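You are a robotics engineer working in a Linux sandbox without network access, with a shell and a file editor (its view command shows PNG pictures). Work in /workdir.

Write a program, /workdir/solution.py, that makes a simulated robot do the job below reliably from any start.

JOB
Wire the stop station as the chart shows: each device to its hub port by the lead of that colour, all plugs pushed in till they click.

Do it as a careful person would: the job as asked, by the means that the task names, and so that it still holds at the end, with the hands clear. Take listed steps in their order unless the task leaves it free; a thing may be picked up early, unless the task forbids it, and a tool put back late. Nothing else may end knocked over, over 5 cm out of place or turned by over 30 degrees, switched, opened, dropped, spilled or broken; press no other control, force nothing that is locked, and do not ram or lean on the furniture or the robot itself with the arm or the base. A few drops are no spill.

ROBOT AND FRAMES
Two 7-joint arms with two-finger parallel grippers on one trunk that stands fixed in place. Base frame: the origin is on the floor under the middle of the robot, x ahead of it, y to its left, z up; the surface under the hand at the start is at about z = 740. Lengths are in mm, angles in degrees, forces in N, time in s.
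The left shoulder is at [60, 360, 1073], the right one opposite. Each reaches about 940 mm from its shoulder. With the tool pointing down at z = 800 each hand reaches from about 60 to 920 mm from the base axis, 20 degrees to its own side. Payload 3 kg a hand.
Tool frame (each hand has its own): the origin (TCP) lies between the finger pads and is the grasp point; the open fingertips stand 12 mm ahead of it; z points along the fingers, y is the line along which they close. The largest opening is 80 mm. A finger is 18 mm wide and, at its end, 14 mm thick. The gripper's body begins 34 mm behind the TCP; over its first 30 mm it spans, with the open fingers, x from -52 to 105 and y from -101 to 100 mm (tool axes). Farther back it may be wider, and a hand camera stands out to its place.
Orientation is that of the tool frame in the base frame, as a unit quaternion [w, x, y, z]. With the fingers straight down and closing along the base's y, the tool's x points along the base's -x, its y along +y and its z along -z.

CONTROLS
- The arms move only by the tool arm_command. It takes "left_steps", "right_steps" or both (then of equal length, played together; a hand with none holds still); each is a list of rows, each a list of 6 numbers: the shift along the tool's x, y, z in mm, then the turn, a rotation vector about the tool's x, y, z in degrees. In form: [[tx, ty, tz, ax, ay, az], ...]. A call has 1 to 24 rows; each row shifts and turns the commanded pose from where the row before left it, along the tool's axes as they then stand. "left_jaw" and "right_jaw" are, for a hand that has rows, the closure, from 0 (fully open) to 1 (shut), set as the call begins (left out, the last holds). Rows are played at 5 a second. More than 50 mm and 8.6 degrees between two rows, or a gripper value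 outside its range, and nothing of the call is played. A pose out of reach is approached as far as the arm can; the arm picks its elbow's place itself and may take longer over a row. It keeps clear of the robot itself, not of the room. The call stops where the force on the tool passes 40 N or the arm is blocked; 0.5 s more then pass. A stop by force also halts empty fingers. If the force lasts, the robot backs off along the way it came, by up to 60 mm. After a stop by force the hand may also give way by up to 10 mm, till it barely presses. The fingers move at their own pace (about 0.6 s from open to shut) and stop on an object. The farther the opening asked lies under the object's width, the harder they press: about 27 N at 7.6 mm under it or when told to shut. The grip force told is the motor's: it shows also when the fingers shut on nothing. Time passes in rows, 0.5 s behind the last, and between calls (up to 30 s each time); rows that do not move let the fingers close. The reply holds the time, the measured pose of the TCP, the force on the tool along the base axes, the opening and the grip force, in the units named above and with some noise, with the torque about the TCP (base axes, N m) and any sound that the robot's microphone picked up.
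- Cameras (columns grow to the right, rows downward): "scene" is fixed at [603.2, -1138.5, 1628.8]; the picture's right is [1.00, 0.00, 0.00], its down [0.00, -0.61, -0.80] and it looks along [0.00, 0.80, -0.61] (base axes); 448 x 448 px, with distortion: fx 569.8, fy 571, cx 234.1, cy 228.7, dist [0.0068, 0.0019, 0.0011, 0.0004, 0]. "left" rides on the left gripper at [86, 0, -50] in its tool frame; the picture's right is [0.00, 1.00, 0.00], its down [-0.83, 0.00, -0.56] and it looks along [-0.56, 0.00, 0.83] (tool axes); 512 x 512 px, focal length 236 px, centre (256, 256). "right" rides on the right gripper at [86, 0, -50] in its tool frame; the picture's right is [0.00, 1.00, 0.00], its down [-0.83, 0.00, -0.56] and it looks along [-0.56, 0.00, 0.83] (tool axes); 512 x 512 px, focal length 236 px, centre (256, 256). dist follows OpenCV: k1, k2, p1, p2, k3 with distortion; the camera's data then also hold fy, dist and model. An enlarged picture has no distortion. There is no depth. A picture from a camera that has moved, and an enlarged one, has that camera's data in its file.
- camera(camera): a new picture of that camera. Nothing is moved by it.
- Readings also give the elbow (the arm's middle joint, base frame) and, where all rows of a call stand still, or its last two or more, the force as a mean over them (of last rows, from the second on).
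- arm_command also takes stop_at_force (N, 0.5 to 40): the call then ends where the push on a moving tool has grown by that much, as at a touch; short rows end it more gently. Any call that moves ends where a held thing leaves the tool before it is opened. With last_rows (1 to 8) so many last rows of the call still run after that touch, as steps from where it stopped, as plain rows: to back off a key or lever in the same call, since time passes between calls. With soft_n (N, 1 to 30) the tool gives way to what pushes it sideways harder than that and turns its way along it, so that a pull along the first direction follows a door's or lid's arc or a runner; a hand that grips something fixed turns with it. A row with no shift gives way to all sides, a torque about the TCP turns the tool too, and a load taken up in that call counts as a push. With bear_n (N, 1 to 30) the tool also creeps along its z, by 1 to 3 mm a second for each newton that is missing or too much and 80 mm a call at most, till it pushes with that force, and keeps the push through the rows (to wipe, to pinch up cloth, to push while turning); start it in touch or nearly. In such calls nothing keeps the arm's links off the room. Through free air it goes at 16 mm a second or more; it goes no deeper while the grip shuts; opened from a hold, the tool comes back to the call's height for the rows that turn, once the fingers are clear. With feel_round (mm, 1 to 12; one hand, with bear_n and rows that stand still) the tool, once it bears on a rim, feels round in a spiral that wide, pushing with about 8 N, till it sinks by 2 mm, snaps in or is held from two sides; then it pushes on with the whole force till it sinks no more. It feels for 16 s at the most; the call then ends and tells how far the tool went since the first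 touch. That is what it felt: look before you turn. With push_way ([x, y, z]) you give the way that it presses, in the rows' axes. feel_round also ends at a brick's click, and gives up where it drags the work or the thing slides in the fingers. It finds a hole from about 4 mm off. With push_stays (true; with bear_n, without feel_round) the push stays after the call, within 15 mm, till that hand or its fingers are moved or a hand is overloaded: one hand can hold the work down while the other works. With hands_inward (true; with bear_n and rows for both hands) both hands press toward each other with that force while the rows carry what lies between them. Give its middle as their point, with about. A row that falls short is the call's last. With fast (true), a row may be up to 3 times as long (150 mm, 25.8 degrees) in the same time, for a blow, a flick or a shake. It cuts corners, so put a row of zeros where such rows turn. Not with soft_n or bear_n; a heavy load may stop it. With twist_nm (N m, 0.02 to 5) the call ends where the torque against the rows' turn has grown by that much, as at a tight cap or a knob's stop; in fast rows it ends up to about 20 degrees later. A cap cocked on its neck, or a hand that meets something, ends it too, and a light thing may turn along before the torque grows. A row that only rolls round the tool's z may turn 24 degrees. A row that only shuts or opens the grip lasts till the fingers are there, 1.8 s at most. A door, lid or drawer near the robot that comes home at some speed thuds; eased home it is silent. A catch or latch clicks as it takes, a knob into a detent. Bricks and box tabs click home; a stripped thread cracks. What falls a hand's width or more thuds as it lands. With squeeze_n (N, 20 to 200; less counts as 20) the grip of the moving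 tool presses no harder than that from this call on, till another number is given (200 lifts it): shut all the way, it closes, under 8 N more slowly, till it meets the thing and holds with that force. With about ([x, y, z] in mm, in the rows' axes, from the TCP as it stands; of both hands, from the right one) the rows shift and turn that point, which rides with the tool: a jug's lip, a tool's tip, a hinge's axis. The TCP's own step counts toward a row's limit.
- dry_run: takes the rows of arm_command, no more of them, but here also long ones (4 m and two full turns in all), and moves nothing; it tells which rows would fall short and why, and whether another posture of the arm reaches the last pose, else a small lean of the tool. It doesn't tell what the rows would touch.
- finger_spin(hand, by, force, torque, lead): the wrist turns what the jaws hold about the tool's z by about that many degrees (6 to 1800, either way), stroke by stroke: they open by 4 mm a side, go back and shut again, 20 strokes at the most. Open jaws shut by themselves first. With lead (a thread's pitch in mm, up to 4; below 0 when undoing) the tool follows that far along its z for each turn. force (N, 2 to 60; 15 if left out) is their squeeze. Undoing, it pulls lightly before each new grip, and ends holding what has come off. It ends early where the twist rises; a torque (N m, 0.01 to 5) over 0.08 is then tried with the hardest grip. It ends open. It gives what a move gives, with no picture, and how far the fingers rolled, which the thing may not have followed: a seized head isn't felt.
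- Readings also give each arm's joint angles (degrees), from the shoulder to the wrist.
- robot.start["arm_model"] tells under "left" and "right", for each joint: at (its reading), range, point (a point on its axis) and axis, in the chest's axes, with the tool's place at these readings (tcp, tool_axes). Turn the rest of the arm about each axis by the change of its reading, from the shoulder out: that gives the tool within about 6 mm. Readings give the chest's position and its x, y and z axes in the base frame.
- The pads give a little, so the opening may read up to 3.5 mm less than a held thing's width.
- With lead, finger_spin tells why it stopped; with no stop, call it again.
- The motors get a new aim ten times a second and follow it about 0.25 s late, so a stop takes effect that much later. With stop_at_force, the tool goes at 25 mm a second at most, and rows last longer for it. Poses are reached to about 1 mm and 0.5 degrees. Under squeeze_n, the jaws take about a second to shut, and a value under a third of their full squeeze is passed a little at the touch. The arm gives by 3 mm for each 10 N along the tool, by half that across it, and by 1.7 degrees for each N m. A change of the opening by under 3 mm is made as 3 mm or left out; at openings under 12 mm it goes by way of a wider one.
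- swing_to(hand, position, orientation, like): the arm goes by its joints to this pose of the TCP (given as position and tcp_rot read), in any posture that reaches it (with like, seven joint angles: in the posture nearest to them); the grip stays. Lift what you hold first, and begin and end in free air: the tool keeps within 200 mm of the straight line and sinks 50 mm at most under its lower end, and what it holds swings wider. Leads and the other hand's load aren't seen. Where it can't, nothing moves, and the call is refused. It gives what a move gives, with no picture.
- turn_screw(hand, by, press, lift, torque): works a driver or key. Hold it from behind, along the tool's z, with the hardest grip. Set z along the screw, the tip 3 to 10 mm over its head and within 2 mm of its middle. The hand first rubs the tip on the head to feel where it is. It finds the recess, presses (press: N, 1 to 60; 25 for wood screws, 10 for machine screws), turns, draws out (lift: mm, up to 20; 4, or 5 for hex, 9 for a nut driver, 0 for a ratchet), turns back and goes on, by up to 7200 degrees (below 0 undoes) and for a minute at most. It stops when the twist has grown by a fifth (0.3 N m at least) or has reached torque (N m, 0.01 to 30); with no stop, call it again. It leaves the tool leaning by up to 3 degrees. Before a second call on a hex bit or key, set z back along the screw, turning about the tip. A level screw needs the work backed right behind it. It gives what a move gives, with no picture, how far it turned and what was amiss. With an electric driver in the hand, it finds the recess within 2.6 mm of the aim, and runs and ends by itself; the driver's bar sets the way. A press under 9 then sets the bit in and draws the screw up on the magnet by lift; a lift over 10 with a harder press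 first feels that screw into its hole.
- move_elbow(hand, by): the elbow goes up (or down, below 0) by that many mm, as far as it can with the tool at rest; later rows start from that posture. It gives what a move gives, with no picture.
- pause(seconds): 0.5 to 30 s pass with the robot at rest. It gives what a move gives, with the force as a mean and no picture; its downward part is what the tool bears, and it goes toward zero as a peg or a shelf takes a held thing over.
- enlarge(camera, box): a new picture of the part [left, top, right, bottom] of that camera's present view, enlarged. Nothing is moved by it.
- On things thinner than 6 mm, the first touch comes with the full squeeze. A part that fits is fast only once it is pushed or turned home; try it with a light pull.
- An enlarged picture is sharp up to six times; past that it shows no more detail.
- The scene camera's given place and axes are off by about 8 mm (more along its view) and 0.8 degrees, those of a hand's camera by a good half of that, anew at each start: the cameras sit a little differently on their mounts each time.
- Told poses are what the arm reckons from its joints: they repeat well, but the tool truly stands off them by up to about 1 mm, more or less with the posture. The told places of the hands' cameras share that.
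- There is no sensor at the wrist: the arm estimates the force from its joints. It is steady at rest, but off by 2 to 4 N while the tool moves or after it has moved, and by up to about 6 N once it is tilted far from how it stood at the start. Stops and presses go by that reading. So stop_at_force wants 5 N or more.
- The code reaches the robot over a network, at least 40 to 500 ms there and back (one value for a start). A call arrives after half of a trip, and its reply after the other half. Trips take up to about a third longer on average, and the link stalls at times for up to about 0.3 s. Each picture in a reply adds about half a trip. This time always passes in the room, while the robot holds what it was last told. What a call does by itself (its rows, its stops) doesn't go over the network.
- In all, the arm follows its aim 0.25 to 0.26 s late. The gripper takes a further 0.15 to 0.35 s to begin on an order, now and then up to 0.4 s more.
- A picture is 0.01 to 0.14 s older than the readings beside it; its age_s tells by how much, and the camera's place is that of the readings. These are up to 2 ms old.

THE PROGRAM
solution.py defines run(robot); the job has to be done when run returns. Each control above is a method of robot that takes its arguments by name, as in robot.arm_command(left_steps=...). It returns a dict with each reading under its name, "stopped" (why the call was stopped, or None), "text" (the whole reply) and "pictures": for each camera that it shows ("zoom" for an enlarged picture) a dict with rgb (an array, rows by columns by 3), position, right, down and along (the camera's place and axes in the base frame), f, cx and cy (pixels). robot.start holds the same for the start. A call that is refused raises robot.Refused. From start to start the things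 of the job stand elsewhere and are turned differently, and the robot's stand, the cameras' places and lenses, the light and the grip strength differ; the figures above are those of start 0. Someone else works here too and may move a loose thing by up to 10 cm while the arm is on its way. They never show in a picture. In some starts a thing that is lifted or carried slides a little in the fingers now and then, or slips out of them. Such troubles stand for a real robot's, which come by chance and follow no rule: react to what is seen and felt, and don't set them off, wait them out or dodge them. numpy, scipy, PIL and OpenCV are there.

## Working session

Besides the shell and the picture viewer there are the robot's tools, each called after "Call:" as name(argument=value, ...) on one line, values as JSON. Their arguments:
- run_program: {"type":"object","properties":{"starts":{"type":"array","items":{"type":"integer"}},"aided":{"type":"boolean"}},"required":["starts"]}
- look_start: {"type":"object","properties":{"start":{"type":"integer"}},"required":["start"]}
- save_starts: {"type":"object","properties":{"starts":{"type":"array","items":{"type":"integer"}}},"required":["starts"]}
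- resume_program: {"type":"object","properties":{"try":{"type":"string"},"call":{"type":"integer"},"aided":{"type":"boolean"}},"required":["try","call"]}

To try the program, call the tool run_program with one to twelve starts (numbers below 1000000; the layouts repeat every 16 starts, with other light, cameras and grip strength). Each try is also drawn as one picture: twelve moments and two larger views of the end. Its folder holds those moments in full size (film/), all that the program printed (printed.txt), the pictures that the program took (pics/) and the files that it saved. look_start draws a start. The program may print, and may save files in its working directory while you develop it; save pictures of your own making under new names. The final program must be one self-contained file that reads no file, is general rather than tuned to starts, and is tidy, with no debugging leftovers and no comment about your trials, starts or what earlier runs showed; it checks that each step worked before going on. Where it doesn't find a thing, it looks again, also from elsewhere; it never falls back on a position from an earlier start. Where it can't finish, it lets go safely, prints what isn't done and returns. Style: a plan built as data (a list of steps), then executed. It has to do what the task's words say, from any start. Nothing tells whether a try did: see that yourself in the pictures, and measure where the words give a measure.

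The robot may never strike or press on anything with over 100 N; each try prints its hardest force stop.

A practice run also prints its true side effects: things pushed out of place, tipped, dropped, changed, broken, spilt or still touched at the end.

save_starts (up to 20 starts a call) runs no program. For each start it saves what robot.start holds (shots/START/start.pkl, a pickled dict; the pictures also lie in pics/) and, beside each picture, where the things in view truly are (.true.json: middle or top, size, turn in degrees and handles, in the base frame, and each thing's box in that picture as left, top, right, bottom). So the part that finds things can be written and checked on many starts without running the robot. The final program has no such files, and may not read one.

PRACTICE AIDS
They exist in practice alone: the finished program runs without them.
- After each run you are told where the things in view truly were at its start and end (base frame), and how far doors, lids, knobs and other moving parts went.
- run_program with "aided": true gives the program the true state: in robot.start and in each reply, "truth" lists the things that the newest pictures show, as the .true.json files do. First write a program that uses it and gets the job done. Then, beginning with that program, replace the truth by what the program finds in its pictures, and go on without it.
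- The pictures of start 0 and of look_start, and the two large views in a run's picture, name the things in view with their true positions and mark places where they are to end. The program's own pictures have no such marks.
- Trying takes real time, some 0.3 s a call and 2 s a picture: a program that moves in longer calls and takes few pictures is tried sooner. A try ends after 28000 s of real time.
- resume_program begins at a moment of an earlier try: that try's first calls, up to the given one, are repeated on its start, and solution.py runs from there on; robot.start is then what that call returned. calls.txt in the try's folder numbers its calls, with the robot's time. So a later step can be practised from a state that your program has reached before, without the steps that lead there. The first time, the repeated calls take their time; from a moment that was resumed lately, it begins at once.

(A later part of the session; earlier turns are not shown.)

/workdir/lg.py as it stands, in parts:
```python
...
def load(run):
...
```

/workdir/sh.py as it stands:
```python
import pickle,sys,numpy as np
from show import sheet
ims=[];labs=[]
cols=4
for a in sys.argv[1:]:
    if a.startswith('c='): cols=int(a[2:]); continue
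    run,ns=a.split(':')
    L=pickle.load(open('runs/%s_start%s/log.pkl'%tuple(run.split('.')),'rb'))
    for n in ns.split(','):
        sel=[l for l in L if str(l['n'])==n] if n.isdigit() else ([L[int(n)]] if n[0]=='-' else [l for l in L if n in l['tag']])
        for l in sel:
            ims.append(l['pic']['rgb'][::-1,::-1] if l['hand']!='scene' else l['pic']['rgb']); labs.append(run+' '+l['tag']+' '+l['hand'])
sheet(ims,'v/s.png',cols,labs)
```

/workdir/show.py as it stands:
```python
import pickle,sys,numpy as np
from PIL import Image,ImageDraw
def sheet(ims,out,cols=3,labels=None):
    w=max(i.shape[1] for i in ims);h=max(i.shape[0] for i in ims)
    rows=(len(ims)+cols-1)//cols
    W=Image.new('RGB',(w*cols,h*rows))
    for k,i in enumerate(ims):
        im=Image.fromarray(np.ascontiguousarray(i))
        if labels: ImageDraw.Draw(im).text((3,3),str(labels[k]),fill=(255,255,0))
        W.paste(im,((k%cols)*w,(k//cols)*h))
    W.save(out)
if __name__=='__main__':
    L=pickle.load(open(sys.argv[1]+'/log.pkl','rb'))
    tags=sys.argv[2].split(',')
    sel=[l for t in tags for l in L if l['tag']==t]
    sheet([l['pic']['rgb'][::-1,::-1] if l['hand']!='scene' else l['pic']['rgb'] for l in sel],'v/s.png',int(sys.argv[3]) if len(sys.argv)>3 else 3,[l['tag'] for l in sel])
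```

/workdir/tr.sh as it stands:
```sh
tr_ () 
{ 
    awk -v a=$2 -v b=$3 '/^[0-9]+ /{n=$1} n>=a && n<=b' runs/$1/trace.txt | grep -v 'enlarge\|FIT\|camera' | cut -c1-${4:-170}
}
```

Call:
run_program(starts=[329,375,310,396,313], aided=true)

```text
start 329: the program ran to its end; ended at 867 s after 388 calls; force stops 0; side effects: none; picture: runs/053_start329/film.png
truly, at the start (base frame, mm): yellow lead middle [622.0, -119.0, 743.0]; yellow plug middle [729.0, -62.0, 747.0], turned -74.0 degrees; yellow plug middle [743.0, -112.0, 747.0], turned -74.0 degrees; green lead middle [474.0, 316.0, 743.0]; green plug middle [578.0, 378.0, 747.0], turned -72.0 degrees; green plug middle [594.0, 328.0, 747.0], turned -72.0 degrees; red lead middle [628.0, -366.0, 743.0]; red plug middle [715.0, -282.0, 747.0], turned -58.0 degrees; red plug middle [742.0, -326.0, 747.0], turned -58.0 degrees; blue lead middle [545.0, 102.0, 743.0]; blue plug middle [654.0, 153.0, 747.0], turned -78.0 degrees; blue plug middle [665.0, 103.0, 747.0], turned -78.0 degrees; white lead middle [552.0, 210.0, 743.0]; white plug middle [668.0, 243.0, 747.0], turned -86.0 degrees; white plug middle [671.0, 192.0, 747.0], turned -86.0 degrees
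truly, at the end (base frame, mm): yellow lead middle [672.0, 221.0, 765.0]; yellow plug middle [777.0, 325.0, 785.0], turned 90.0 degrees; yellow plug middle [776.0, 125.0, 785.0], turned -91.0 degrees; green lead middle [673.0, 151.0, 769.0]; green plug middle [777.0, 249.0, 785.0], turned -89.0 degrees; green plug middle [777.0, 45.0, 785.0], turned 90.0 degrees; red lead middle [683.0, 43.0, 772.0]; red plug middle [777.0, -80.0, 785.0], turned -90.0 degrees; red plug middle [777.0, 165.0, 785.0], turned 90.0 degrees; blue lead middle [681.0, -39.0, 764.0]; blue plug middle [776.0, 84.0, 785.0], turned 89.0 degrees; blue plug middle [777.0, -155.0, 785.0], turned -90.0 degrees; white lead middle [683.0, -120.0, 764.0]; white plug middle [777.0, -230.0, 785.0], turned 90.0 degrees; white plug middle [776.0, 4.0, 785.0], turned -89.0 degrees; wiring chart middle [1080.0, 114.0, 873.0], turned -109.0 degrees
All leads are plugged in as the chart shows.

start 375: the program ran to its end; ended at 2361 s after 1000 calls; force stops 0; side effects: none; picture: runs/053_start375/film.png
truly, at the start (base frame, mm): yellow lead middle [490.0, -97.0, 743.0]; yellow plug middle [610.0, -86.0, 747.0], turned -97.0 degrees; yellow plug middle [603.0, -137.0, 747.0], turned -97.0 degrees; green lead middle [502.0, 263.0, 743.0]; green plug middle [601.0, 333.0, 747.0], turned -67.0 degrees; green plug middle [619.0, 286.0, 748.0], turned -65.0 degrees; red lead middle [550.0, -347.0, 743.0]; red plug middle [671.0, -349.0, 747.0], turned -103.0 degrees; red plug middle [659.0, -399.0, 747.0], turned -103.0 degrees; blue lead middle [578.0, 131.0, 743.0]; blue plug middle [695.0, 103.0, 747.0], turned -116.0 degrees; blue plug middle [672.0, 56.0, 747.0], turned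 -116.0 degrees; white lead middle [603.0, 220.0, 744.0]; white plug middle [722.0, 208.0, 747.0], turned -109.0 degrees; white plug middle [707.0, 158.0, 747.0], turned -109.0 degrees
truly, at the end (base frame, mm): yellow lead middle [637.0, 164.0, 777.0]; yellow plug middle [727.0, 275.0, 785.0], turned -90.0 degrees; yellow plug middle [727.0, 75.0, 785.0], turned 89.0 degrees; green lead middle [627.0, 113.0, 769.0]; green plug middle [726.0, -5.0, 785.0], turned 89.0 degrees; green plug middle [727.0, 200.0, 785.0], turned -90.0 degrees; red lead middle [632.0, -12.0, 767.0]; red plug middle [727.0, 115.0, 785.0], turned 92.0 degrees; red plug middle [727.0, -130.0, 785.0], turned -90.0 degrees; blue lead middle [632.0, -89.0, 762.0]; blue plug middle [727.0, -205.0, 785.0], turned 89.0 degrees; blue plug middle [726.0, 34.0, 784.0], turned -89.0 degrees; white lead middle [643.0, -146.0, 774.0]; white plug middle [726.0, -46.0, 784.0], turned -89.0 degrees; white plug middle [727.0, -280.0, 785.0], turned 90.0 degrees
Trouble: the hanging white plug is not seen at rest.
Trouble: the hanging white plug is not seen at rest.
Trouble: the hanging white plug is not seen at rest.
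Trouble: the hanging white plug is not seen at rest.
Trouble: the hanging green plug is not seen at rest.
Trouble: the hanging green plug is not seen at rest.
Trouble: the hanging green plug is not seen at rest.
Trouble: a green plug sits badly in the fingers.
Trouble: the green lead does not lie as it did.
Trouble: the green lead does not lie as it did.
Trouble: the green lead does not lie as it did.
Trouble: the green lead does not lie as it did.
Trouble: the green lead does not lie as it did.
Trouble: the green lead does not lie as it did.
Trouble: the green lead does not lie as it did.
Trouble: the green lead does not lie as it did.
Trouble: the green lead does not lie as it did.
Trouble: no lead lies where it can be taken.
Trouble: the right hand did not arrive.
Trouble: the right hand did not arrive.
Trouble: the right hand did not arrive.
Not done: pressing the plugs home.

start 310: the program ran to its end; ended at 1137 s after 446 calls; force stops 0; side effects: none; picture: runs/053_start310/film.png
truly, at the start (base frame, mm): yellow lead middle [487.0, -214.0, 743.0]; yellow plug middle [605.0, -190.0, 747.0], turned -91.0 degrees; yellow plug middle [604.0, -242.0, 747.0], turned -91.0 degrees; green lead middle [620.0, 398.0, 743.0]; green plug middle [740.0, 379.0, 747.0], turned -111.0 degrees; green plug middle [721.0, 331.0, 747.0], turned -111.0 degrees; red lead middle [596.0, -331.0, 743.0]; red plug middle [714.0, -305.0, 747.0], turned -90.0 degrees; red plug middle [714.0, -357.0, 747.0], turned -90.0 degrees; blue lead middle [601.0, 19.0, 743.0]; blue plug middle [721.0, 16.0, 747.0], turned -104.0 degrees; blue plug middle [709.0, -34.0, 747.0], turned -104.0 degrees; white lead middle [560.0, 181.0, 743.0]; white plug middle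 [679.0, 166.0, 747.0], turned -110.0 degrees; white plug middle [662.0, 117.0, 747.0], turned -110.0 degrees
truly, at the end (base frame, mm): yellow lead middle [624.0, 170.0, 763.0]; yellow plug middle [727.0, 275.0, 785.0], turned 90.0 degrees; yellow plug middle [727.0, 75.0, 785.0], turned -90.0 degrees; green lead middle [624.0, 102.0, 766.0]; green plug middle [727.0, 200.0, 785.0], turned -90.0 degrees; green plug middle [727.0, -5.0, 785.0], turned 90.0 degrees; red lead middle [653.0, 1.0, 784.0]; red plug middle [726.0, 114.0, 785.0], turned -89.0 degrees; red plug middle [727.0, -130.0, 785.0], turned 90.0 degrees; blue lead middle [649.0, -85.0, 770.0]; blue plug middle [727.0, -205.0, 785.0], turned 90.0 degrees; blue plug middle [726.0, 34.0, 785.0], turned -89.0 degrees; white lead middle [630.0, -157.0, 763.0]; white plug middle [726.0, -46.0, 785.0], turned -89.0 degrees; white plug middle [727.0, -280.0, 785.0], turned 89.0 degrees; wiring chart middle [1016.0, -31.0, 873.0], turned -73.0 degrees
Trouble: the red lead does not lie as it did.
All leads are plugged in as the chart shows.

start 396: the program ran to its end; ended at 903 s after 418 calls; force stops 0; side effects: none; picture: runs/053_start396/film.png
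truly, at the start (base frame, mm): yellow lead middle [575.0, -60.0, 745.0]; yellow plug middle [692.0, -91.0, 747.0], turned -117.0 degrees; yellow plug middle [668.0, -137.0, 747.0], turned -117.0 degrees; green lead middle [586.0, 333.0, 743.0]; green plug middle [684.0, 402.0, 747.0], turned -67.0 degrees; green plug middle [704.0, 354.0, 747.0], turned -67.0 degrees; red lead middle [647.0, -334.0, 743.0]; red plug middle [746.0, -266.0, 747.0], turned -68.0 degrees; red plug middle [766.0, -315.0, 747.0], turned -68.0 degrees; blue lead middle [658.0, -33.0, 743.0]; blue plug middle [748.0, 46.0, 747.0], turned -62.0 degrees; blue plug middle [774.0, 1.0, 747.0], turned -61.0 degrees; white lead middle [622.0, 236.0, 743.0]; white plug middle [739.0, 262.0, 747.0], turned -90.0 degrees; white plug middle [739.0, 210.0, 747.0], turned -90.0 degrees
truly, at the end (base frame, mm): yellow lead middle [704.0, 154.0, 764.0]; yellow plug middle [777.0, 75.0, 785.0], turned 89.0 degrees; yellow plug middle [777.0, 275.0, 785.0], turned -90.0 degrees; green lead middle [674.0, 103.0, 766.0]; green plug middle [777.0, 200.0, 785.0], turned -90.0 degrees; green plug middle [777.0, -5.0, 785.0], turned 90.0 degrees; red lead middle [682.0, -11.0, 767.0]; red plug middle [777.0, 115.0, 785.0], turned 90.0 degrees; red plug middle [776.0, -130.0, 785.0], turned -91.0 degrees; blue lead middle [685.0, -83.0, 765.0]; blue plug middle [776.0, -205.0, 785.0], turned -89.0 degrees; blue plug middle [776.0, 34.0, 785.0], turned 91.0 degrees; white lead middle [679.0, -160.0, 765.0]; white plug middle [777.0, -45.0, 785.0], turned -89.0 degrees; white plug middle [777.0, -280.0, 785.0], turned 90.0 degrees
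All leads are plugged in as the chart shows.

start 313: the program ran to its end; ended at 924 s after 432 calls; force stops 0; side effects: none; picture: runs/053_start313/film.png
truly, at the start (base frame, mm): yellow lead middle [622.0, -119.0, 743.0]; yellow plug middle [729.0, -62.0, 747.0], turned -74.0 degrees; yellow plug middle [743.0, -112.0, 747.0], turned -74.0 degrees; green lead middle [474.0, 316.0, 743.0]; green plug middle [578.0, 378.0, 747.0], turned -72.0 degrees; green plug middle [594.0, 328.0, 747.0], turned -72.0 degrees; red lead middle [628.0, -366.0, 743.0]; red plug middle [715.0, -282.0, 747.0], turned -58.0 degrees; red plug middle [742.0, -326.0, 747.0], turned -58.0 degrees; blue lead middle [545.0, 102.0, 743.0]; blue plug middle [654.0, 153.0, 747.0], turned -78.0 degrees; blue plug middle [665.0, 103.0, 747.0], turned -78.0 degrees; white lead middle [552.0, 210.0, 743.0]; white plug middle [668.0, 243.0, 747.0], turned -86.0 degrees; white plug middle [671.0, 192.0, 747.0], turned -86.0 degrees
truly, at the end (base frame, mm): yellow lead middle [672.0, 221.0, 765.0]; yellow plug middle [777.0, 325.0, 785.0], turned 90.0 degrees; yellow plug middle [776.0, 125.0, 785.0], turned -91.0 degrees; green lead middle [674.0, 154.0, 769.0]; green plug middle [777.0, 250.0, 785.0], turned -90.0 degrees; green plug middle [776.0, 45.0, 785.0], turned 89.0 degrees; red lead middle [683.0, 43.0, 771.0]; red plug middle [776.0, -80.0, 785.0], turned -91.0 degrees; red plug middle [777.0, 165.0, 785.0], turned 91.0 degrees; blue lead middle [701.0, -21.0, 768.0]; blue plug middle [776.0, -155.0, 785.0], turned -91.0 degrees; blue plug middle [777.0, 85.0, 785.0], turned 90.0 degrees; white lead middle [699.0, -109.0, 768.0]; white plug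 middle [777.0, -230.0, 785.0], turned 90.0 degrees; white plug middle [777.0, 5.0, 785.0], turned -90.0 degrees; wiring chart middle [1080.0, 114.0, 873.0], turned -109.0 degrees
Trouble: the white lead does not lie as it did.
All leads are plugged in as the chart shows.
```

```bash
cd /workdir; python3 sm.py 053 | cut -c1-160; . ./tr.sh; grep -n 'press_home' runs/053_start375/trace.txt | head; awk '/# press_home/{f=1} f' runs/053_start375/trace.txt | grep -v 'enlarge\|FIT\|camera' | cut -c1-190 | head -90
```

```text
start310 (6) OK 
    45:white-Tl(0.0) * * 100:yellow-Tr(3.1) * * 158:blue-Cl(60) * * 227:green-Tl(0.6) * * 287:red-Tr(2.9) 
    !291 take_lead the red lead does not lie as it did 
    298:red-Cr(50) * *
start313 (9) OK 
    44:yellow-Tr(0.0) * * 94:red-Tr(0.1) * * 148:blue-Cr(30) * * 227:white-Tl(2.8) 
    !231 take_lead the white lead does not lie as it did 
    238:green-Tl(0.1) * * 290:white-Cl(60) * *
start329 (9) OK 
    44:yellow-Tr(0.0) * * 94:blue-Tr(0.1) * * 144:red-Tr(0.1) * * 196:white-Cl(50) * * 265:green-Tl(0.1) * *
start375 (7) Not done: pressing the plugs home. 
    45:blue-Tl(0.0) * * 99:red-Tr(0.0) * * 150:yellow-Cr(30) * * 220:white-Cl(80) 
    !268 catch_plug the hanging white plug is not seen at rest 
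    
    !313 catch_plug the hanging white plug is not seen at rest 
    
    !358 catch_plug the hanging white plug is not seen at rest 
    
    !403 catch_plug the hanging white plug is not seen at rest 
    417:white-Tl(0.1) * * 469:green-Tl(0.5) 
    !518 catch_plug the hanging green plug is not seen at rest 
    
    !563 catch_plug the hanging green plug is not seen at rest 
    
    !608 catch_plug the hanging green plug is not seen at rest 
    
    !636 plug_into_device a green plug sits badly in the fingers 
    654:green-Tr(0.9) 
    !658 take_lead the green lead does not lie as it did 
    664:green-Tr(1.5) 
    !668 take_lead the green lead does not lie as it did 
    674:green-Tr(0.4) 
    !678 take_lead the green lead does not lie as it did 
    684:green-Tr(0.2) 
    !688 take_lead the green lead does not lie as it did 
    695:green-Tr(0.1) 
    !699 take_lead the green lead does not lie as it did 
    705:green-Tr(0.0) 
    !709 take_lead the green lead does not lie as it did 
    715:green-Tr(0.0) 
    !719 take_lead the green lead does not lie as it did 
    725:green-Tr(0.1) 
    !729 take_lead the green lead does not lie as it did 
    735:green-Tl(0.6) 
    !739 take_lead the green lead does not lie as it did 
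    
    !747 choose_lead no lead lies where it can be taken 
    750:green-Tl(0.2) * * 
    !857 press_home the right hand did not arrive 
    
    !934 press_home the right hand did not arrive 
    
    !997 press_home the right hand did not arrive 
   
start396 (12) OK 
    43:white-Tl(0.0) * * 94:yellow-Cl(80) * * 164:blue-Cr(80) * * 244:green-Tl(0.1) * * 295:red-Tr(2.3) * *
1373:  # press_home
1442:  # TROUBLE press_home the right hand did not arrive 
1450:  # press_home
1535:  # TROUBLE press_home the right hand did not arrive 
1543:  # press_home
1612:  # TROUBLE press_home the right hand did not arrive 
  # press_home
798 t 1931.5 r [482.8, -464.5, 999.6] F [2.6, 1.2, -1.3] w 79.6   
799 t 1933.4 l [690.8, 35.8, 858.4] F [0.9, -0.1, -0.6] w 26.3   
800 t 1935.2 l [711.6, 34.7, 810.9] F [1.9, -1.6, -0.5] w 26.3   
801 t 1937.8 l [710.9, 33.7, 793.0] F [2.1, -3.3, 0.3] w 26.3   
802 t 1939.3 l [711.1, 34.6, 792.2] F [1.9, -1.0, 0.5] w 13.7  held [16.   0.4 -7. ] tilt 90  
803 t 1942.2 l [711.5, 34.4, 791.9] F [-24.1, 4.9, 5.1] w 13.7  held [15.7 -0.4 -6.5] tilt 91  
  # [-2.8 -0.3 -1.1]
804 t 1944.6 l [711.4, 34.3, 792.0] F [2.3, -2.2, 0.4] w 25.9   
805 t 1946.3 l [696.4, 34.3, 858.3] F [3.4, -1.3, -1.8] w 25.9   
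806 t 1948.1 l [696.6, 113.7, 861.6] F [1.4, -1.3, -0.1] w 25.9   
807 t 1949.8 l [714.2, 114.6, 811.9] F [2.1, -2.1, -1.7] w 25.9   
808 t 1952.3 l [715.0, 114.4, 795.3] F [1.2, -2.5, 0.4] w 25.9   
809 t 1953.8 l [714.8, 114.3, 795.3] F [0.6, -2.8, 0.5] w 14.0  held [12.7  0.6 -9.7] tilt 89  
810 t 1956.8 l [715.6, 114.5, 794.4] F [-24.0, 1.1, 5.3] w 13.7  held [12.   0.4 -8.7] tilt 90  
  # [-1.9  0.  -0.3]
811 t 1958.8 l [716.1, 114.3, 793.8] F [0.9, -2.2, -0.2] w 25.9   
812 t 1960.6 l [702.5, 113.7, 862.2] F [2.1, -3.0, -2.9] w 25.9   
813 t 1962.5 l [695.8, 274.4, 861.9] F [1.5, -1.9, -1.3] w 25.9   
814 t 1964.2 l [714.5, 274.2, 811.8] F [1.3, -1.4, -1.0] w 25.9   
815 t 1966.8 l [715.0, 274.9, 794.7] F [2.0, -1.5, -1.0] w 25.9   
816 t 1968.4 l [714.9, 274.6, 794.7] F [1.8, -2.3, -1.0] w 13.7  held [12.6  0.3 -9.1] tilt 89  
817 t 1971.3 l [716.5, 274.5, 794.3] F [-22.8, -2.3, 4.1] w 13.7  held [11.1  0.4 -8.6] tilt 90  
  # [-0.6  0.  -0.7]
818 t 1973.6 l [716.7, 274.5, 794.4] F [2.0, -2.1, -1.6] w 25.6   
819 t 1975.3 l [702.4, 273.9, 861.9] F [2.2, -1.7, -0.2] w 25.6   
820 t 1978.0 l [697.3, -45.7, 861.2] F [2.1, -1.0, -0.9] w 25.6   
821 t 1979.8 l [713.5, -45.0, 811.6] F [0.5, -2.6, -2.3] w 25.6   
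822 t 1982.3 l [712.9, -45.4, 794.9] F [-0.3, -1.0, -1.9] w 25.6   
823 t 1983.9 l [712.9, -45.5, 795.0] F [-0.2, -1.7, -2.0] w 13.7  held [13.8 -0.6 -9. ] tilt 89  
824 t 1986.8 l [713.4, -45.7, 794.5] F [-24.9, 4.8, 2.3] w 13.7  held [14.4 -0.5 -8.2] tilt 90  
  # [-2.8 -0.4 -0.1]
825 t 1989.2 l [713.3, -45.6, 794.6] F [0.9, -2.1, -1.0] w 25.6   
826 t 1990.9 l [702.6, -45.2, 862.3] F [1.1, -0.9, -1.8] w 25.6   
827 t 1993.2 l [699.0, 199.2, 861.7] F [1.8, -2.1, -1.1] w 25.6   
828 t 1994.9 l [713.7, 201.2, 811.3] F [1.6, -1.3, -1.6] w 25.6   
829 t 1997.5 l [713.9, 199.7, 793.5] F [1.5, -0.2, -2.4] w 25.6   
830 t 1999.0 l [713.9, 199.5, 793.7] F [1.4, -0.9, -2.4] w 13.7  held [13.8  0.6 -7.5] tilt 90  
831 t 2002.0 l [714.2, 199.7, 793.3] F [-26.7, 1.8, 2.3] w 13.7  held [13.6  0.3 -7. ] tilt 90  
  # [-2.5 -0.4 -0.7]
832 t 2004.3 l [714.2, 199.8, 793.4] F [1.5, -0.4, -3.1] w 25.9   
833 t 2006.2 l [704.0, 199.3, 861.6] F [1.3, -1.2, -1.1] w 25.9   
834 t 2009.3 l [483.1, 495.7, 999.5] F [1.5, -1.4, 0.0] w 25.9   
835 t 2012.3 r [696.0, -204.3, 861.1] F [-0.6, -0.6, 0.9] w 25.9   
836 t 2014.0 r [713.3, -204.9, 811.0] F [-0.6, -1.0, 0.4] w 25.9   
837 t 2016.4 r [714.2, -205.4, 796.0] F [0.5, -0.1, 1.2] w 25.9   
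838 t 2017.9 r [713.9, -205.1, 796.0] F [0.4, 0.6, 1.4] w 13.7  held [ 12.8   0.2 -10.2] tilt 90  
839 t 2020.9 r [715.1, -204.6, 795.2] F [-21.0, -2.6, 3.5] w 13.7  held [12.7 -0.3 -9.2] tilt 91  
  # [-1.3  0.1  0.1]
840 t 2023.2 r [715.0, -204.7, 795.3] F [0.7, -0.1, 0.7] w 25.6   
841 t 2025.0 r [702.2, -204.1, 863.4] F [0.6, 0.4, 0.2] w 25.6   
842 t 2026.3 r [693.6, -130.7, 859.5] F [-0.4, -0.9, -0.2] w 25.6   
843 t 2028.0 r [712.4, -128.6, 811.0] F [0.4, -2.0, -1.0] w 25.6   
844 t 2030.6 r [713.8, -129.5, 793.9] F [1.1, -1.0, 1.1] w 25.6   
845 t 2032.1 r [713.8, -129.7, 793.9] F [1.1, -1.2, 1.1] w 13.7  held [13.3 -0.4 -8.7] tilt 90  
846 t 2035.2 r [714.1, -129.4, 793.7] F [-23.3, -6.1, 3.6] w 13.7  held [13.1 -0.6 -8.4] tilt 90  
  # [-1.8  0.3 -0.2]
847 t 2037.5 r [714.0, -129.4, 793.7] F [1.8, -0.7, 0.7] w 25.9   
848 t 2039.2 r [698.9, -130.3, 859.6] F [2.7, -0.6, -0.8] w 25.9   
849 t 2041.5 r [698.4, 74.5, 861.9] F [0.3, -1.0, 1.3] w 25.9   
850 t 2043.2 r [713.6, 76.6, 811.6] F [1.4, 0.4, 0.6] w 25.9   
851 t 2045.8 r [714.9, 75.3, 794.6] F [-0.3, -0.2, 1.7] w 25.9   
852 t 2047.3 r [714.8, 75.4, 794.5] F [-0.3, 0.3, 1.8] w 13.7  held [12.8 -0.4 -8.7] tilt 90  
853 t 2050.2 r [715.1, 75.8, 794.1] F [-25.0, -9.4, 6.2] w 13.7  held [12.6 -0.8 -8.2] tilt 90  
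  # [-2.   0.6 -0.6]
854 t 2052.8 r [715.0, 75.4, 794.2] F [1.0, -0.2, 1.7] w 25.6   
855 t 2054.5 r [704.2, 75.3, 862.5] F [0.3, 0.1, 0.3] w 25.6   
  # TROUBLE press_home the right hand did not arrive 
  # keep_one_hold
858 t 2057.0 r [704.2, 75.5, 862.3] F [0.2, 0.2, 0.2] w 25.6   
859 t 2058.7 r [684.4, 74.8, 928.5] F [0.8, -0.7, 0.8] w 25.6   
  # pull_out
  # start_afresh
  # clear_hands
860 t 2059.8 r [684.3, 75.3, 940.8] F [0.0, -0.9, 0.2] w 25.6   
  # press_home
861 t 2063.9 r [484.3, -465.1, 1000.0] F [0.6, -0.3, -1.1] w 25.6   
862 t 2067.7 l [690.2, 34.8, 857.4] F [1.9, -1.9, -1.7] w 25.9   
863 t 2069.4 l [712.4, 34.9, 810.0] F [0.8, -1.7, -0.2] w 25.9   
864 t 2072.0 l [711.0, 34.9, 793.1] F [1.1, -2.5, 0.0] w 25.9   
865 t 2073.4 l [711.0, 35.1, 793.2] F [0.9, -2.1, 0.1] w 13.7  held [16.1 -0.1 -8. ] tilt 91  
866 t 2076.4 l [711.3, 34.7, 793.0] F [-21.8, 2.3, 4.3] w 13.7  held [15.9  0.2 -7.6] tilt 91  
  # [-3.  0.  0.]
867 t 2078.3 l [712.1, 34.5, 792.2] F [1.3, -1.9, -0.1] w 25.6   
868 t 2080.2 l [695.1, 34.8, 858.6] F [2.4, -0.5, -1.6] w 25.6   
869 t 2081.7 l [696.7, 112.6, 862.6] F [1.5, -2.1, -2.3] w 25.6   
870 t 2083.4 l [714.6, 115.1, 811.2] F [1.7, -1.0, -0.5] w 25.6   
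871 t 2086.0 l [714.8, 114.8, 794.7] F [2.4, -0.8, -1.8] w 25.6   
872 t 2087.5 l [714.7, 114.8, 794.9] F [2.4, -0.2, -1.7] w 13.7  held [12.8  0.1 -9.3] tilt 90  
873 t 2090.5 l [715.0, 114.5, 794.7] F [-24.3, 3.9, 4.0] w 13.7  held [12.6  0.4 -9. ] tilt 90  
```

```bash
cd /workdir && . ./tr.sh; awk '/^[0-9]+ /{n=$1} n>=220 && n<=275' runs/053_start375/trace.txt | cut -c1-170 | head -90; python3 sh.py c=4 053.375:232,240,266,269,270,290,335,380
```

```text
220 camera right
  #  green 23.2 take left 0.1 tail 0 at [590. 329.] 23 plug(598,333,23 deg,0.95)
  #  white 11.9 cord left 4.6 tail 80 at [614. 238.] -28 plug(710,185,-29 deg,0.68)
  #  WAY white cord left 4.6 tail 80 at [614. 238.] -28 plug(710,185,-29 deg,0.68) 
      green ['plug(618,282,23 deg,0.96)44', 'plug(598,333,23 deg,0.95)44'] buried 2
      white ['plug(707,166,-19 deg,0.72)44', 'plug(710,185,-29 deg,0.68)44'] buried 2
  # take_lead
221 t 570.0 l [613.0, 239.1, 837.6] F [1.6, -0.8, -1.1] w 20.2   
221 t 570.0 r [484.1, -419.7, 1000.1] F [-0.6, -1.4, -0.4] w 79.6   
222 camera left
223 t 572.6 l [613.9, 237.7, 771.1] F [-0.5, -1.4, -1.5] w 20.2   
224 t 575.1 l [614.0, 238.9, 752.8] F [0.7, -1.2, -0.5] w 20.2   
225 t 576.9 l [613.9, 239.1, 752.8] F [0.6, -1.1, -0.4] w 3.2   
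  # draw_out
  # hoist
226 t 592.7 l [594.2, 239.2, 1120.6] F [0.7, -1.3, -1.9] w 3.2   
227 t 597.8 l [575.2, 0.0, 1170.8] F [0.9, 0.0, -1.7] w 3.2   
  # catch_plug
228 t 602.0 r [597.3, -120.1, 882.7] F [-0.5, -2.0, 1.0] w 79.6   
230 t 611.5 r [583.8, -92.9, 884.1] F [-0.8, -1.5, -0.1] w 79.6   
231 enlarge right
  #  FIT (array([470.7,  -6.8, 907.3]), array([-0.9, -0. , -0.5])) 53.28723492570616 49.07047
  #  HANG right white [ 73.9 -25.    4. ] 6 err None None
233 enlarge right
  #  FIT (array([478.1,  36.9, 915.1]), array([-0.1, -0. , -1. ])) 53.212534779830946 45.404835
  #  HANG right white [ 73.9 -25.    4. ] 6 err None None
235 enlarge right
  #  FIT (array([478.4,  36.3, 915.6]), array([-0.5,  0.6, -0.6])) 56.15766026685278 57.429947
  #  HANG right white [ 73.9 -25.    4. ] 6 err None None
237 enlarge right
  #  FIT (array([471.8,  45.7, 911.8]), array([-0.5,  0.6, -0.6])) 55.28865051152492 56.99607
  #  HANG right white [ 73.9 -25.    4. ] 6 err None None
239 enlarge right
  #  FIT (array([482.2,  30.9, 916.9]), array([-0.5,  0.6, -0.6])) 54.96531742510621 56.03637
  #  HANG right white [ 73.9 -25.    4. ] 6 err None None
241 enlarge right
  #  FIT (array([469. ,  -5. , 906.1]), array([-0.8, -0. , -0.5])) 54.93912387367719 50.58213
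  #  HANG right white [ 73.9 -25.    4. ] 6 err None None
243 enlarge right
  #  FIT (array([479.3,  35.4, 916.5]), array([-0. , -0.1, -1. ])) 54.77355679597679 46.971096
  #  HANG right white [ 73.9 -25.    4. ] 6 err None None
245 enlarge right
  #  FIT (array([480.9,  33.3, 917.5]), array([-0.1, -0.1, -1. ])) 53.9723651662283 45.986084
  #  HANG right white [ 73.9 -25.    4. ] 6 err None None
247 enlarge right
  #  FIT (array([480.4,  34. , 917.1]), array([-0.5,  0.6, -0.6])) 55.902413621308696 57.06736
  #  HANG right white [ 73.9 -25.    4. ] 6 err None None
249 enlarge right
  #  FIT (array([474.9,  41.3, 913.5]), array([-0.5,  0.6, -0.6])) 55.81282736532105 57.436825
  #  HANG right white [ 73.9 -25.    4. ] 6 err None None
251 enlarge right
  #  FIT (array([477.5,  37.2, 914.4]), array([-0.1, -0.1, -1. ])) 53.39143048219549 45.753174
  #  HANG right white [ 73.9 -25.    4. ] 6 err None None
253 enlarge right
  #  FIT (array([471.9,  45.2, 910.9]), array([-0.5,  0.6, -0.6])) 55.68364190957021 57.52589
  #  HANG right white [ 73.9 -25.    4. ] 6 err None None
255 enlarge right
  #  FIT (array([478.6,  36.1, 915.4]), array([-0.1, -0.1, -1. ])) 54.605291461895256 46.817585
  #  HANG right white [ 73.9 -25.    4. ] 6 err None None
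257 enlarge right
  #  FIT (array([476.9,  38.6, 914.9]), array([-0.5,  0.6, -0.6])) 55.840063788584125 57.234756
  #  HANG right white [ 73.9 -25.    4. ] 6 err None None
259 enlarge right
  #  FIT (array([476.6,  39.3, 914.4]), array([-0.5,  0.6, -0.6])) 56.80415355378581 58.312927
  #  HANG right white [ 73.9 -25.    4. ] 6 err None None
261 enlarge right
  #  FIT (array([473.8,  43. , 912.6]), array([-0.5,  0.6, -0.6])) 56.17670300999728 57.791744
  #  HANG right white [ 73.9 -25.    4. ] 6 err None None
263 enlarge right
  #  FIT (array([474.7,  41.6, 913.4]), array([-0.5,  0.6, -0.6])) 55.880284049912675 57.444668
  #  HANG right white [ 73.9 -25.    4. ] 6 err None None
265 enlarge right
  #  FIT (array([477.7,  37.1, 914.6]), array([-0.1, -0.1, -1. ])) 53.815310807961524 46.069614
  #  HANG right white [ 73.9 -25.    4. ] 6 err None None
267 camera left
268 camera right
  # TROUBLE catch_plug the hanging white plug is not seen at rest 
  # keep_one_hold
269 t 691.0 r [583.8, -93.0, 884.1] F [-0.9, -1.6, 0.1] w 79.6   
270 t 692.8 r [616.3, -150.6, 908.3] F [-0.7, -0.3, 0.6] w 79.6   
271 t 697.3 r [484.3, -464.8, 999.4] F [0.1, 0.3, -0.8] w 79.6   
  # pull_out
  # start_afresh
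  # clear_hands
  # choose_lead
  # take_lead
  # draw_out
  # hoist
272 t 698.5 l [575.0, -0.4, 1171.9] F [0.8, 0.2, -0.9] w 3.2   
  # catch_plug
```

View /workdir/v/s.png

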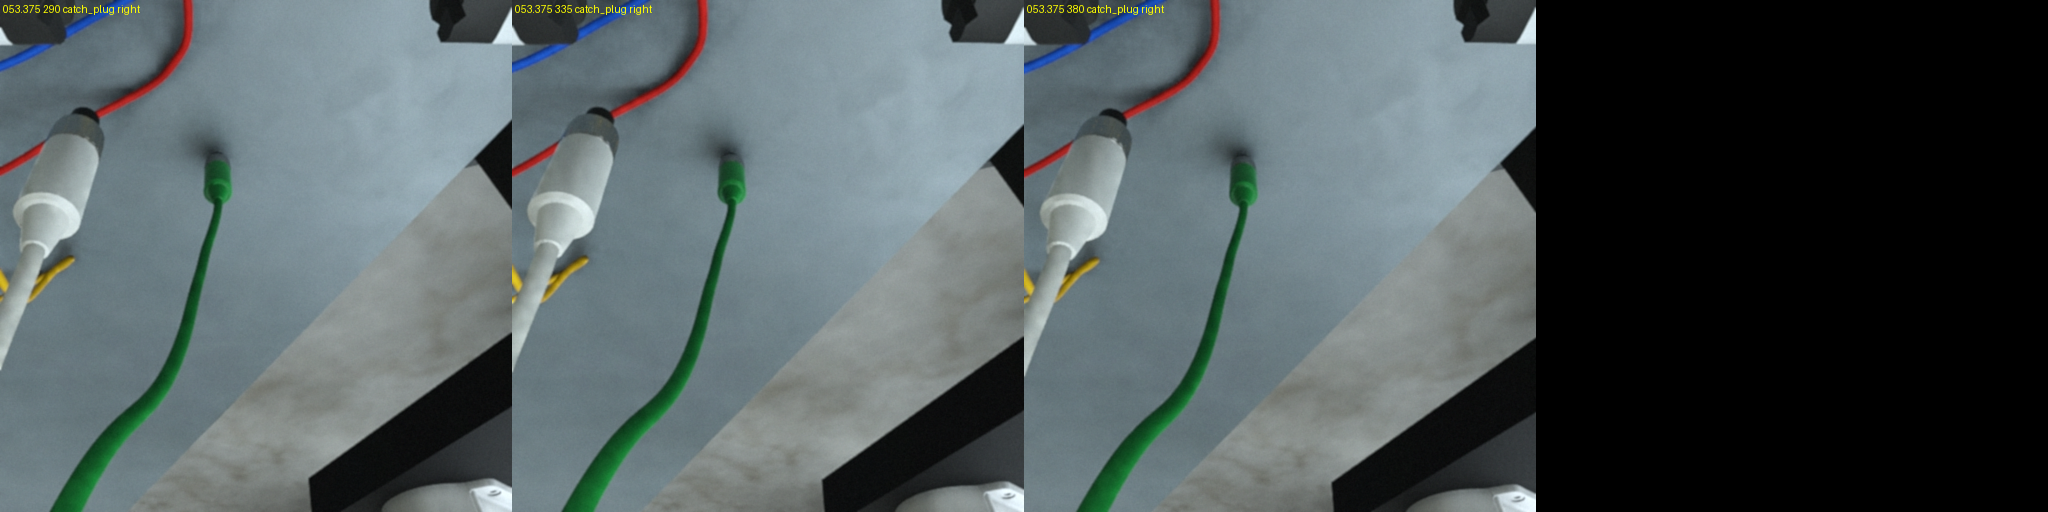

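```bash
cd /workdir && python3 - <<'E'
import pickle
L=pickle.load(open('runs/053_start375/log.pkl','rb'))
print([(l['n'],l['tag'].split()[1],l['hand'][0]) for l in L if l['box'] is None and 215<l['n']<760])
E
python3 sh.py c=4 053.375:222,267,268,467,471,517,518,635,636,653,656,737; awk '/^[0-9]+ /{n=$1} n>=469 && n<=484' runs/053_start375/trace.txt | cut -c1-150;  awk '/^[0-9]+ /{n=$1} n>=608 && n<=670' runs/053_start375/trace.txt | grep -v 'enlarge\|FIT\|camera\|HANG' | cut -c1-150
```

```text
[(216, 'inspect', 'l'), (217, 'inspect', 'r'), (219, 'choose_lead', 'l'), (220, 'choose_lead', 'r'), (222, 'take_lead', 'l'), (267, 'catch_plug', 'l'), (268, 'catch_plug', 'r'), (312, 'catch_plug', 'l'), (313, 'catch_plug', 'r'), (357, 'catch_plug', 'l'), (358, 'catch_plug', 'r'), (402, 'catch_plug', 'l'), (403, 'catch_plug', 'r'), (415, 'choose_lead', 'l'), (416, 'choose_lead', 'r'), (419, 'take_lead', 'l'), (463, 'inspect', 'l'), (464, 'inspect', 'r'), (466, 'choose_lead', 'l'), (467, 'choose_lead', 'r'), (471, 'take_lead', 'l'), (517, 'catch_plug', 'l'), (518, 'catch_plug', 'r'), (562, 'catch_plug', 'l'), (563, 'catch_plug', 'r'), (607, 'catch_plug', 'l'), (608, 'catch_plug', 'r'), (635, 'plug_into_device', 'l'), (636, 'plug_into_device', 'r'), (651, 'choose_lead', 'l'), (652, 'choose_lead', 'r'), (656, 'take_lead', 'r'), (657, 'take_lead', 'l'), (658, 'take_lead', 'r'), (663, 'choose_lead', 'l'), (664, 'choose_lead', 'r'), (666, 'take_lead', 'r'), (667, 'take_lead', 'l'), (668, 'take_lead', 'r'), (673, 'choose_lead', 'l'), (674, 'choose_lead', 'r'), (676, 'take_lead', 'r'), (677, 'take_lead', 'l'), (678, 'take_lead', 'r'), (683, 'choose_lead', 'l'), (684, 'choose_lead', 'r'), (686, 'take_lead', 'r'), (687, 'take_lead', 'l'), (688, 'take_lead', 'r'), (693, 'choose_lead', 'l'),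 (694, 'choose_lead', 'r'), (697, 'take_lead', 'r'), (698, 'take_lead', 'l'), (699, 'take_lead', 'r'), (704, 'choose_lead', 'l'), (705, 'choose_lead', 'r'), (707, 'take_lead', 'r'), (708, 'take_lead', 'l'), (709, 'take_lead', 'r'), (714, 'choose_lead', 'l'), (715, 'choose_lead', 'r'), (717, 'take_lead', 'r'), (718, 'take_lead', 'l'), (719, 'take_lead', 'r'), (724, 'choose_lead', 'l'), (725, 'choose_lead', 'r'), (727, 'take_lead', 'r'), (728, 'take_lead', 'l'), (729, 'take_lead', 'r'), (734, 'choose_lead', 'l'), (735, 'choose_lead', 'r'), (737, 'take_lead', 'l'), (738, 'take_lead', 'l'), (739, 'take_lead', 'r'), (744, 'choose_lead', 'l'), (745, 'choose_lead', 'r'), (746, 'choose_lead', 'l'), (747, 'choose_lead', 'r'), (749, 'choose_lead', 'l'), (750, 'choose_lead', 'r'), (752, 'take_lead', 'l')]
469 t 1172.3 r [503.3, -202.8, 1039.5] F [-0.5, -2.0, 2.0] w 79.6   
  #  green 0.0 take left 0.5 tail 0 at [476. 206.] -125 plug(470,199,-125 deg,0.95)
  #  WAY green take left 0.5 tail 0 at [476. 206.] -125 plug(470,199,-125 deg,0.95) 
      green ['plug(470,199,-125 deg,0.95)44', 'plug(473,247,-179 deg,0.91)44'] buried 0
  # take_lead
470 t 1178.5 l [483.0, 217.6, 835.2] F [-1.0, -3.1, 0.0] w 28.8   
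470 t 1178.5 r [484.3, -420.0, 999.8] F [-0.2, 0.1, -0.3] w 79.6   
471 camera left
  #  plug(470,199,-125 deg,0.95) plug(464,193,-127 deg,0.80) plug(473,247,-179 deg,0.75)
472 t 1181.3 l [469.7, 200.9, 772.9] F [0.0, -1.9, 1.0] w 28.8   
473 t 1183.8 l [468.8, 200.3, 756.1] F [-0.7, -1.8, 0.6] w 28.8   
474 t 1185.3 l [468.7, 200.4, 756.2] F [-0.7, -1.8, 0.7] w 14.0  held [ 2.9  0.1 -6.2] tilt 98  
  # draw_out
  # hoist
475 t 1202.8 l [476.2, 209.0, 1167.2] F [-0.2, -1.6, 0.2] w 14.0  held [ 2.3  0.2 -6.2] tilt 98  
476 t 1205.0 l [476.6, 209.1, 1198.6] F [0.4, -2.1, -0.9] w 14.0  held [ 2.6 -0.  -5.6] tilt 98  
477 t 1210.7 l [596.0, -0.9, 1249.1] F [1.6, -2.0, -1.8] w 14.0  held [ 3.  -0.1 -6.1] tilt 98  
  # catch_plug
478 t 1215.0 r [598.7, -119.1, 884.8] F [-2.1, -2.4, 0.8] w 79.6   
480 t 1224.5 r [582.7, -93.6, 884.3] F [0.1, -2.0, 0.5] w 79.6   
481 enlarge right
  #  FIT (array([476.4,  59.5, 893.3]), array([-0.4,  0.7, -0.6])) 53.95108166870811 72.35444
  #  HANG right green [-11.1  -3.   73. ] 12 err None None
483 enlarge right
  #  FIT (array([468.1,  72.1, 885. ]), array([-0.4,  0.7, -0.5])) 58.415126614049974 77.13159
  #  HANG right green [-11.1  -3.   73. ] 12 err None None
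  # TROUBLE catch_plug the hanging green plug is not seen at rest 
  # keep_one_hold
609 t 1505.0 r [582.9, -93.7, 883.9] F [0.9, -2.3, -1.2] w 79.6   
610 t 1506.9 r [616.6, -150.7, 907.9] F [0.5, -1.8, -0.1] w 79.6   
611 t 1511.4 r [484.0, -485.6, 1000.9] F [1.7, -0.4, 0.2] w 79.6   
  # pull_out
  # start_afresh
  # clear_hands
  # choose_lead
  # take_lead
  # draw_out
  # hoist
612 t 1515.9 l [595.7, 0.9, 1249.6] F [1.8, -1.2, -1.8] w 14.0  held [ 2.3  0.1 -6.6] tilt 102  
  # catch_plug
613 t 1520.0 r [598.8, -119.5, 883.7] F [0.1, -2.5, 0.1] w 79.6   
615 t 1529.5 r [583.3, -93.8, 883.9] F [-0.8, -3.6, 0.9] w 79.6   
617 t 1534.1 r [554.7, -61.4, 936.4] F [-1.1, -2.0, 0.5] w 79.6   
621 t 1542.3 r [544.9, -47.8, 949.1] F [0.3, -1.3, 0.9] w 79.6   
627 t 1555.3 r [525.1, -12.1, 950.6] F [0.1, -3.3, 0.4] w 79.6   
628 t 1557.1 r [525.2, -12.5, 950.5] F [0.0, -3.2, 0.4] w 13.7  held [ 9.6  0.1 -9. ] tilt 12  
  # put_cord_down
  # hoist
  # catch_plug
  # carry_to_rail
629 t 1560.5 l [605.3, 140.6, 1071.3] F [1.8, -0.8, -1.6] w 14.0  held [ 2.7  0.4 -6.3] tilt 102  
630 t 1572.1 l [640.0, 167.7, 964.6] F [1.4, -1.0, -2.4] w 14.0  held [ 3.   0.3 -6.6] tilt 102  
630 t 1572.1 r [636.5, -103.0, 890.4] F [0.2, -0.6, 1.3] w 13.7  held [10.5 -0.  -9.4] tilt 90  
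631 t 1578.5 l [682.6, 201.1, 838.0] F [1.7, -2.1, -0.8] w 14.0  held [ 2.5 -0.1 -7. ] tilt 102  
631 t 1578.5 r [673.7, -59.3, 837.1] F [0.9, -0.5, 0.7] w 13.7  held [10.3 -0.8 -9.1] tilt 90  
  #  HOLD [ 9.7 -0.4 -8.8 -0.1 -0.1] 70.74785
  # plug_into_device
633 t 1581.7 l [684.0, 199.4, 800.7] F [1.6, -2.5, 0.2] w 14.0  held [ 3.  -0.4 -6.7] tilt 102  
  #  HOLD [ 2.1  0.8 -6.5 11.1  0.4] 69.510254
  # TROUBLE plug_into_device a green plug sits badly in the fingers 
  # keep_one_hold
637 t 1586.6 l [659.0, 200.2, 800.9] F [2.4, -2.5, -0.8] w 14.0  held [ 3.  -0.2 -6.9] tilt 102  
638 t 1588.0 l [659.1, 200.2, 801.0] F [2.4, -2.3, -0.7] w 25.9   
639 t 1589.7 l [634.0, 199.7, 866.5] F [2.7, -2.9, -0.5] w 25.9   
640 t 1592.6 l [485.1, 420.6, 999.8] F [-0.4, -1.8, -1.9] w 25.9   
  # pull_out
  # start_afresh
641 t 1608.8 r [594.4, -58.4, 1199.4] F [0.2, -0.4, 1.3] w 13.7  held [ 9.6 -0.6 -9.4] tilt 90  
642 t 1611.8 r [572.4, 51.5, 1249.0] F [-0.2, -1.0, -0.3] w 13.7  held [10.  -0.3 -9. ] tilt 90  
643 t 1617.5 r [572.7, -200.3, 1249.4] F [-1.4, 1.0, 0.9] w 13.7  held [ 9.6 -0.2 -9.4] tilt 90  
644 t 1623.2 r [567.1, -418.1, 1019.0] F [0.4, -0.3, 1.0] w 13.7  held [ 9.2  0.1 -9. ] tilt 90  
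645 t 1629.0 r [562.9, -546.4, 807.5] F [-1.2, -0.3, 0.9] w 13.7  held [ 9.6  0.1 -9.5] tilt 90  
646 t 1630.7 r [562.9, -546.5, 779.9] F [-0.1, 0.0, 0.8] w 13.7  held [ 9.6  0.2 -8.9] tilt 90  
647 t 1632.1 r [562.7, -546.6, 779.9] F [-0.1, -0.2, 0.9] w 25.6   
648 t 1633.9 r [547.3, -565.3, 845.4] F [0.9, -1.5, -0.9] w 25.6   
  # clear_hands
649 t 1635.5 r [547.2, -564.8, 940.3] F [-0.7, -0.3, 0.1] w 25.6   
  # choose_lead
650 t 1638.5 l [543.9, 137.4, 1020.9] F [-0.1, -2.1, -0.4] w 79.9   
650 t 1638.5 r [543.5, -302.4, 1020.1] F [-1.3, -1.1, 0.9] w 79.9   
653 t 1642.1 l [543.9, 137.2, 1020.8] F [0.3, -1.5, -0.7] w 79.9   
654 t 1644.1 r [543.0, -303.2, 1019.5] F [1.5, -1.6, 0.9] w 79.9   
  #  green 0.0 take right 0.9 tail 0 at [ 480. -364.] 71 plug(483,-355,71 deg,0.95)
  #  WAY green take right 0.9 tail 0 at [ 480. -364.] 71 plug(483,-355,71 deg,0.95) 
      green ['plug(483,-355,71 deg,0.95)44', 'plug(577,-515,68 deg,0.94)44'] buried 0
  # take_lead
655 t 1648.7 l [483.4, 419.2, 999.3] F [0.9, -2.4, -1.1] w 79.9   
655 t 1648.7 r [475.2, -376.4, 834.9] F [-0.7, -0.1, 1.7] w 29.2   
  #  plug(483,-355,71 deg,0.95) plug(466,-283,73 deg,0.77) plug(560,-449,61 deg,0.75)
  # TROUBLE take_lead the green lead does not lie as it did 
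  # keep_one_hold
659 t 1652.3 r [474.8, -376.4, 835.2] F [-1.0, -0.1, 0.7] w 29.2   
660 t 1654.0 r [467.2, -399.2, 901.4] F [0.0, -1.0, 0.7] w 29.2   
  # pull_out
  # start_afresh
  # clear_hands
661 t 1655.4 r [467.1, -399.2, 940.3] F [-0.4, -0.6, -0.5] w 29.2   
  # choose_lead
662 t 1658.9 l [523.4, 327.5, 1010.7] F [-0.2, -1.6, -1.3] w 79.9   
662 t 1658.9 r [524.4, -112.2, 1010.5] F [-1.5, -1.9, 0.6] w 79.6   
  #  green 0.0 take right 1.5 tail 0 at [ 452. -216.] 68 plug(456,-207,68 deg,0.95)
  #  WAY green take right 1.5 tail 0 at [ 452. -216.] 68 plug(456,-207,68 deg,0.95) 
      green ['plug(456,-207,68 deg,0.95)36', 'plug(539,-372,65 deg,0.95)9'] buried 0
  # take_lead
665 t 1664.6 l [485.0, 420.0, 1000.1] F [0.3, -0.8, 0.2] w 79.9   
665 t 1664.6 r [447.2, -230.4, 835.5] F [-0.3, -0.9, 0.6] w 29.2   
  #  plug(456,-207,68 deg,0.95) plug(450,-170,68 deg,0.81)
  # TROUBLE take_lead the green lead does not lie as it did 
  # keep_one_hold
669 t 1667.9 r [447.3, -230.5, 835.4] F [-0.2, -0.7, -0.4] w 29.2   
670 t 1669.6 r [439.1, -252.4, 902.0] F [-0.4, -0.8, -1.2] w 29.2   
  # pull_out
  # start_afresh
  # clear_hands
```

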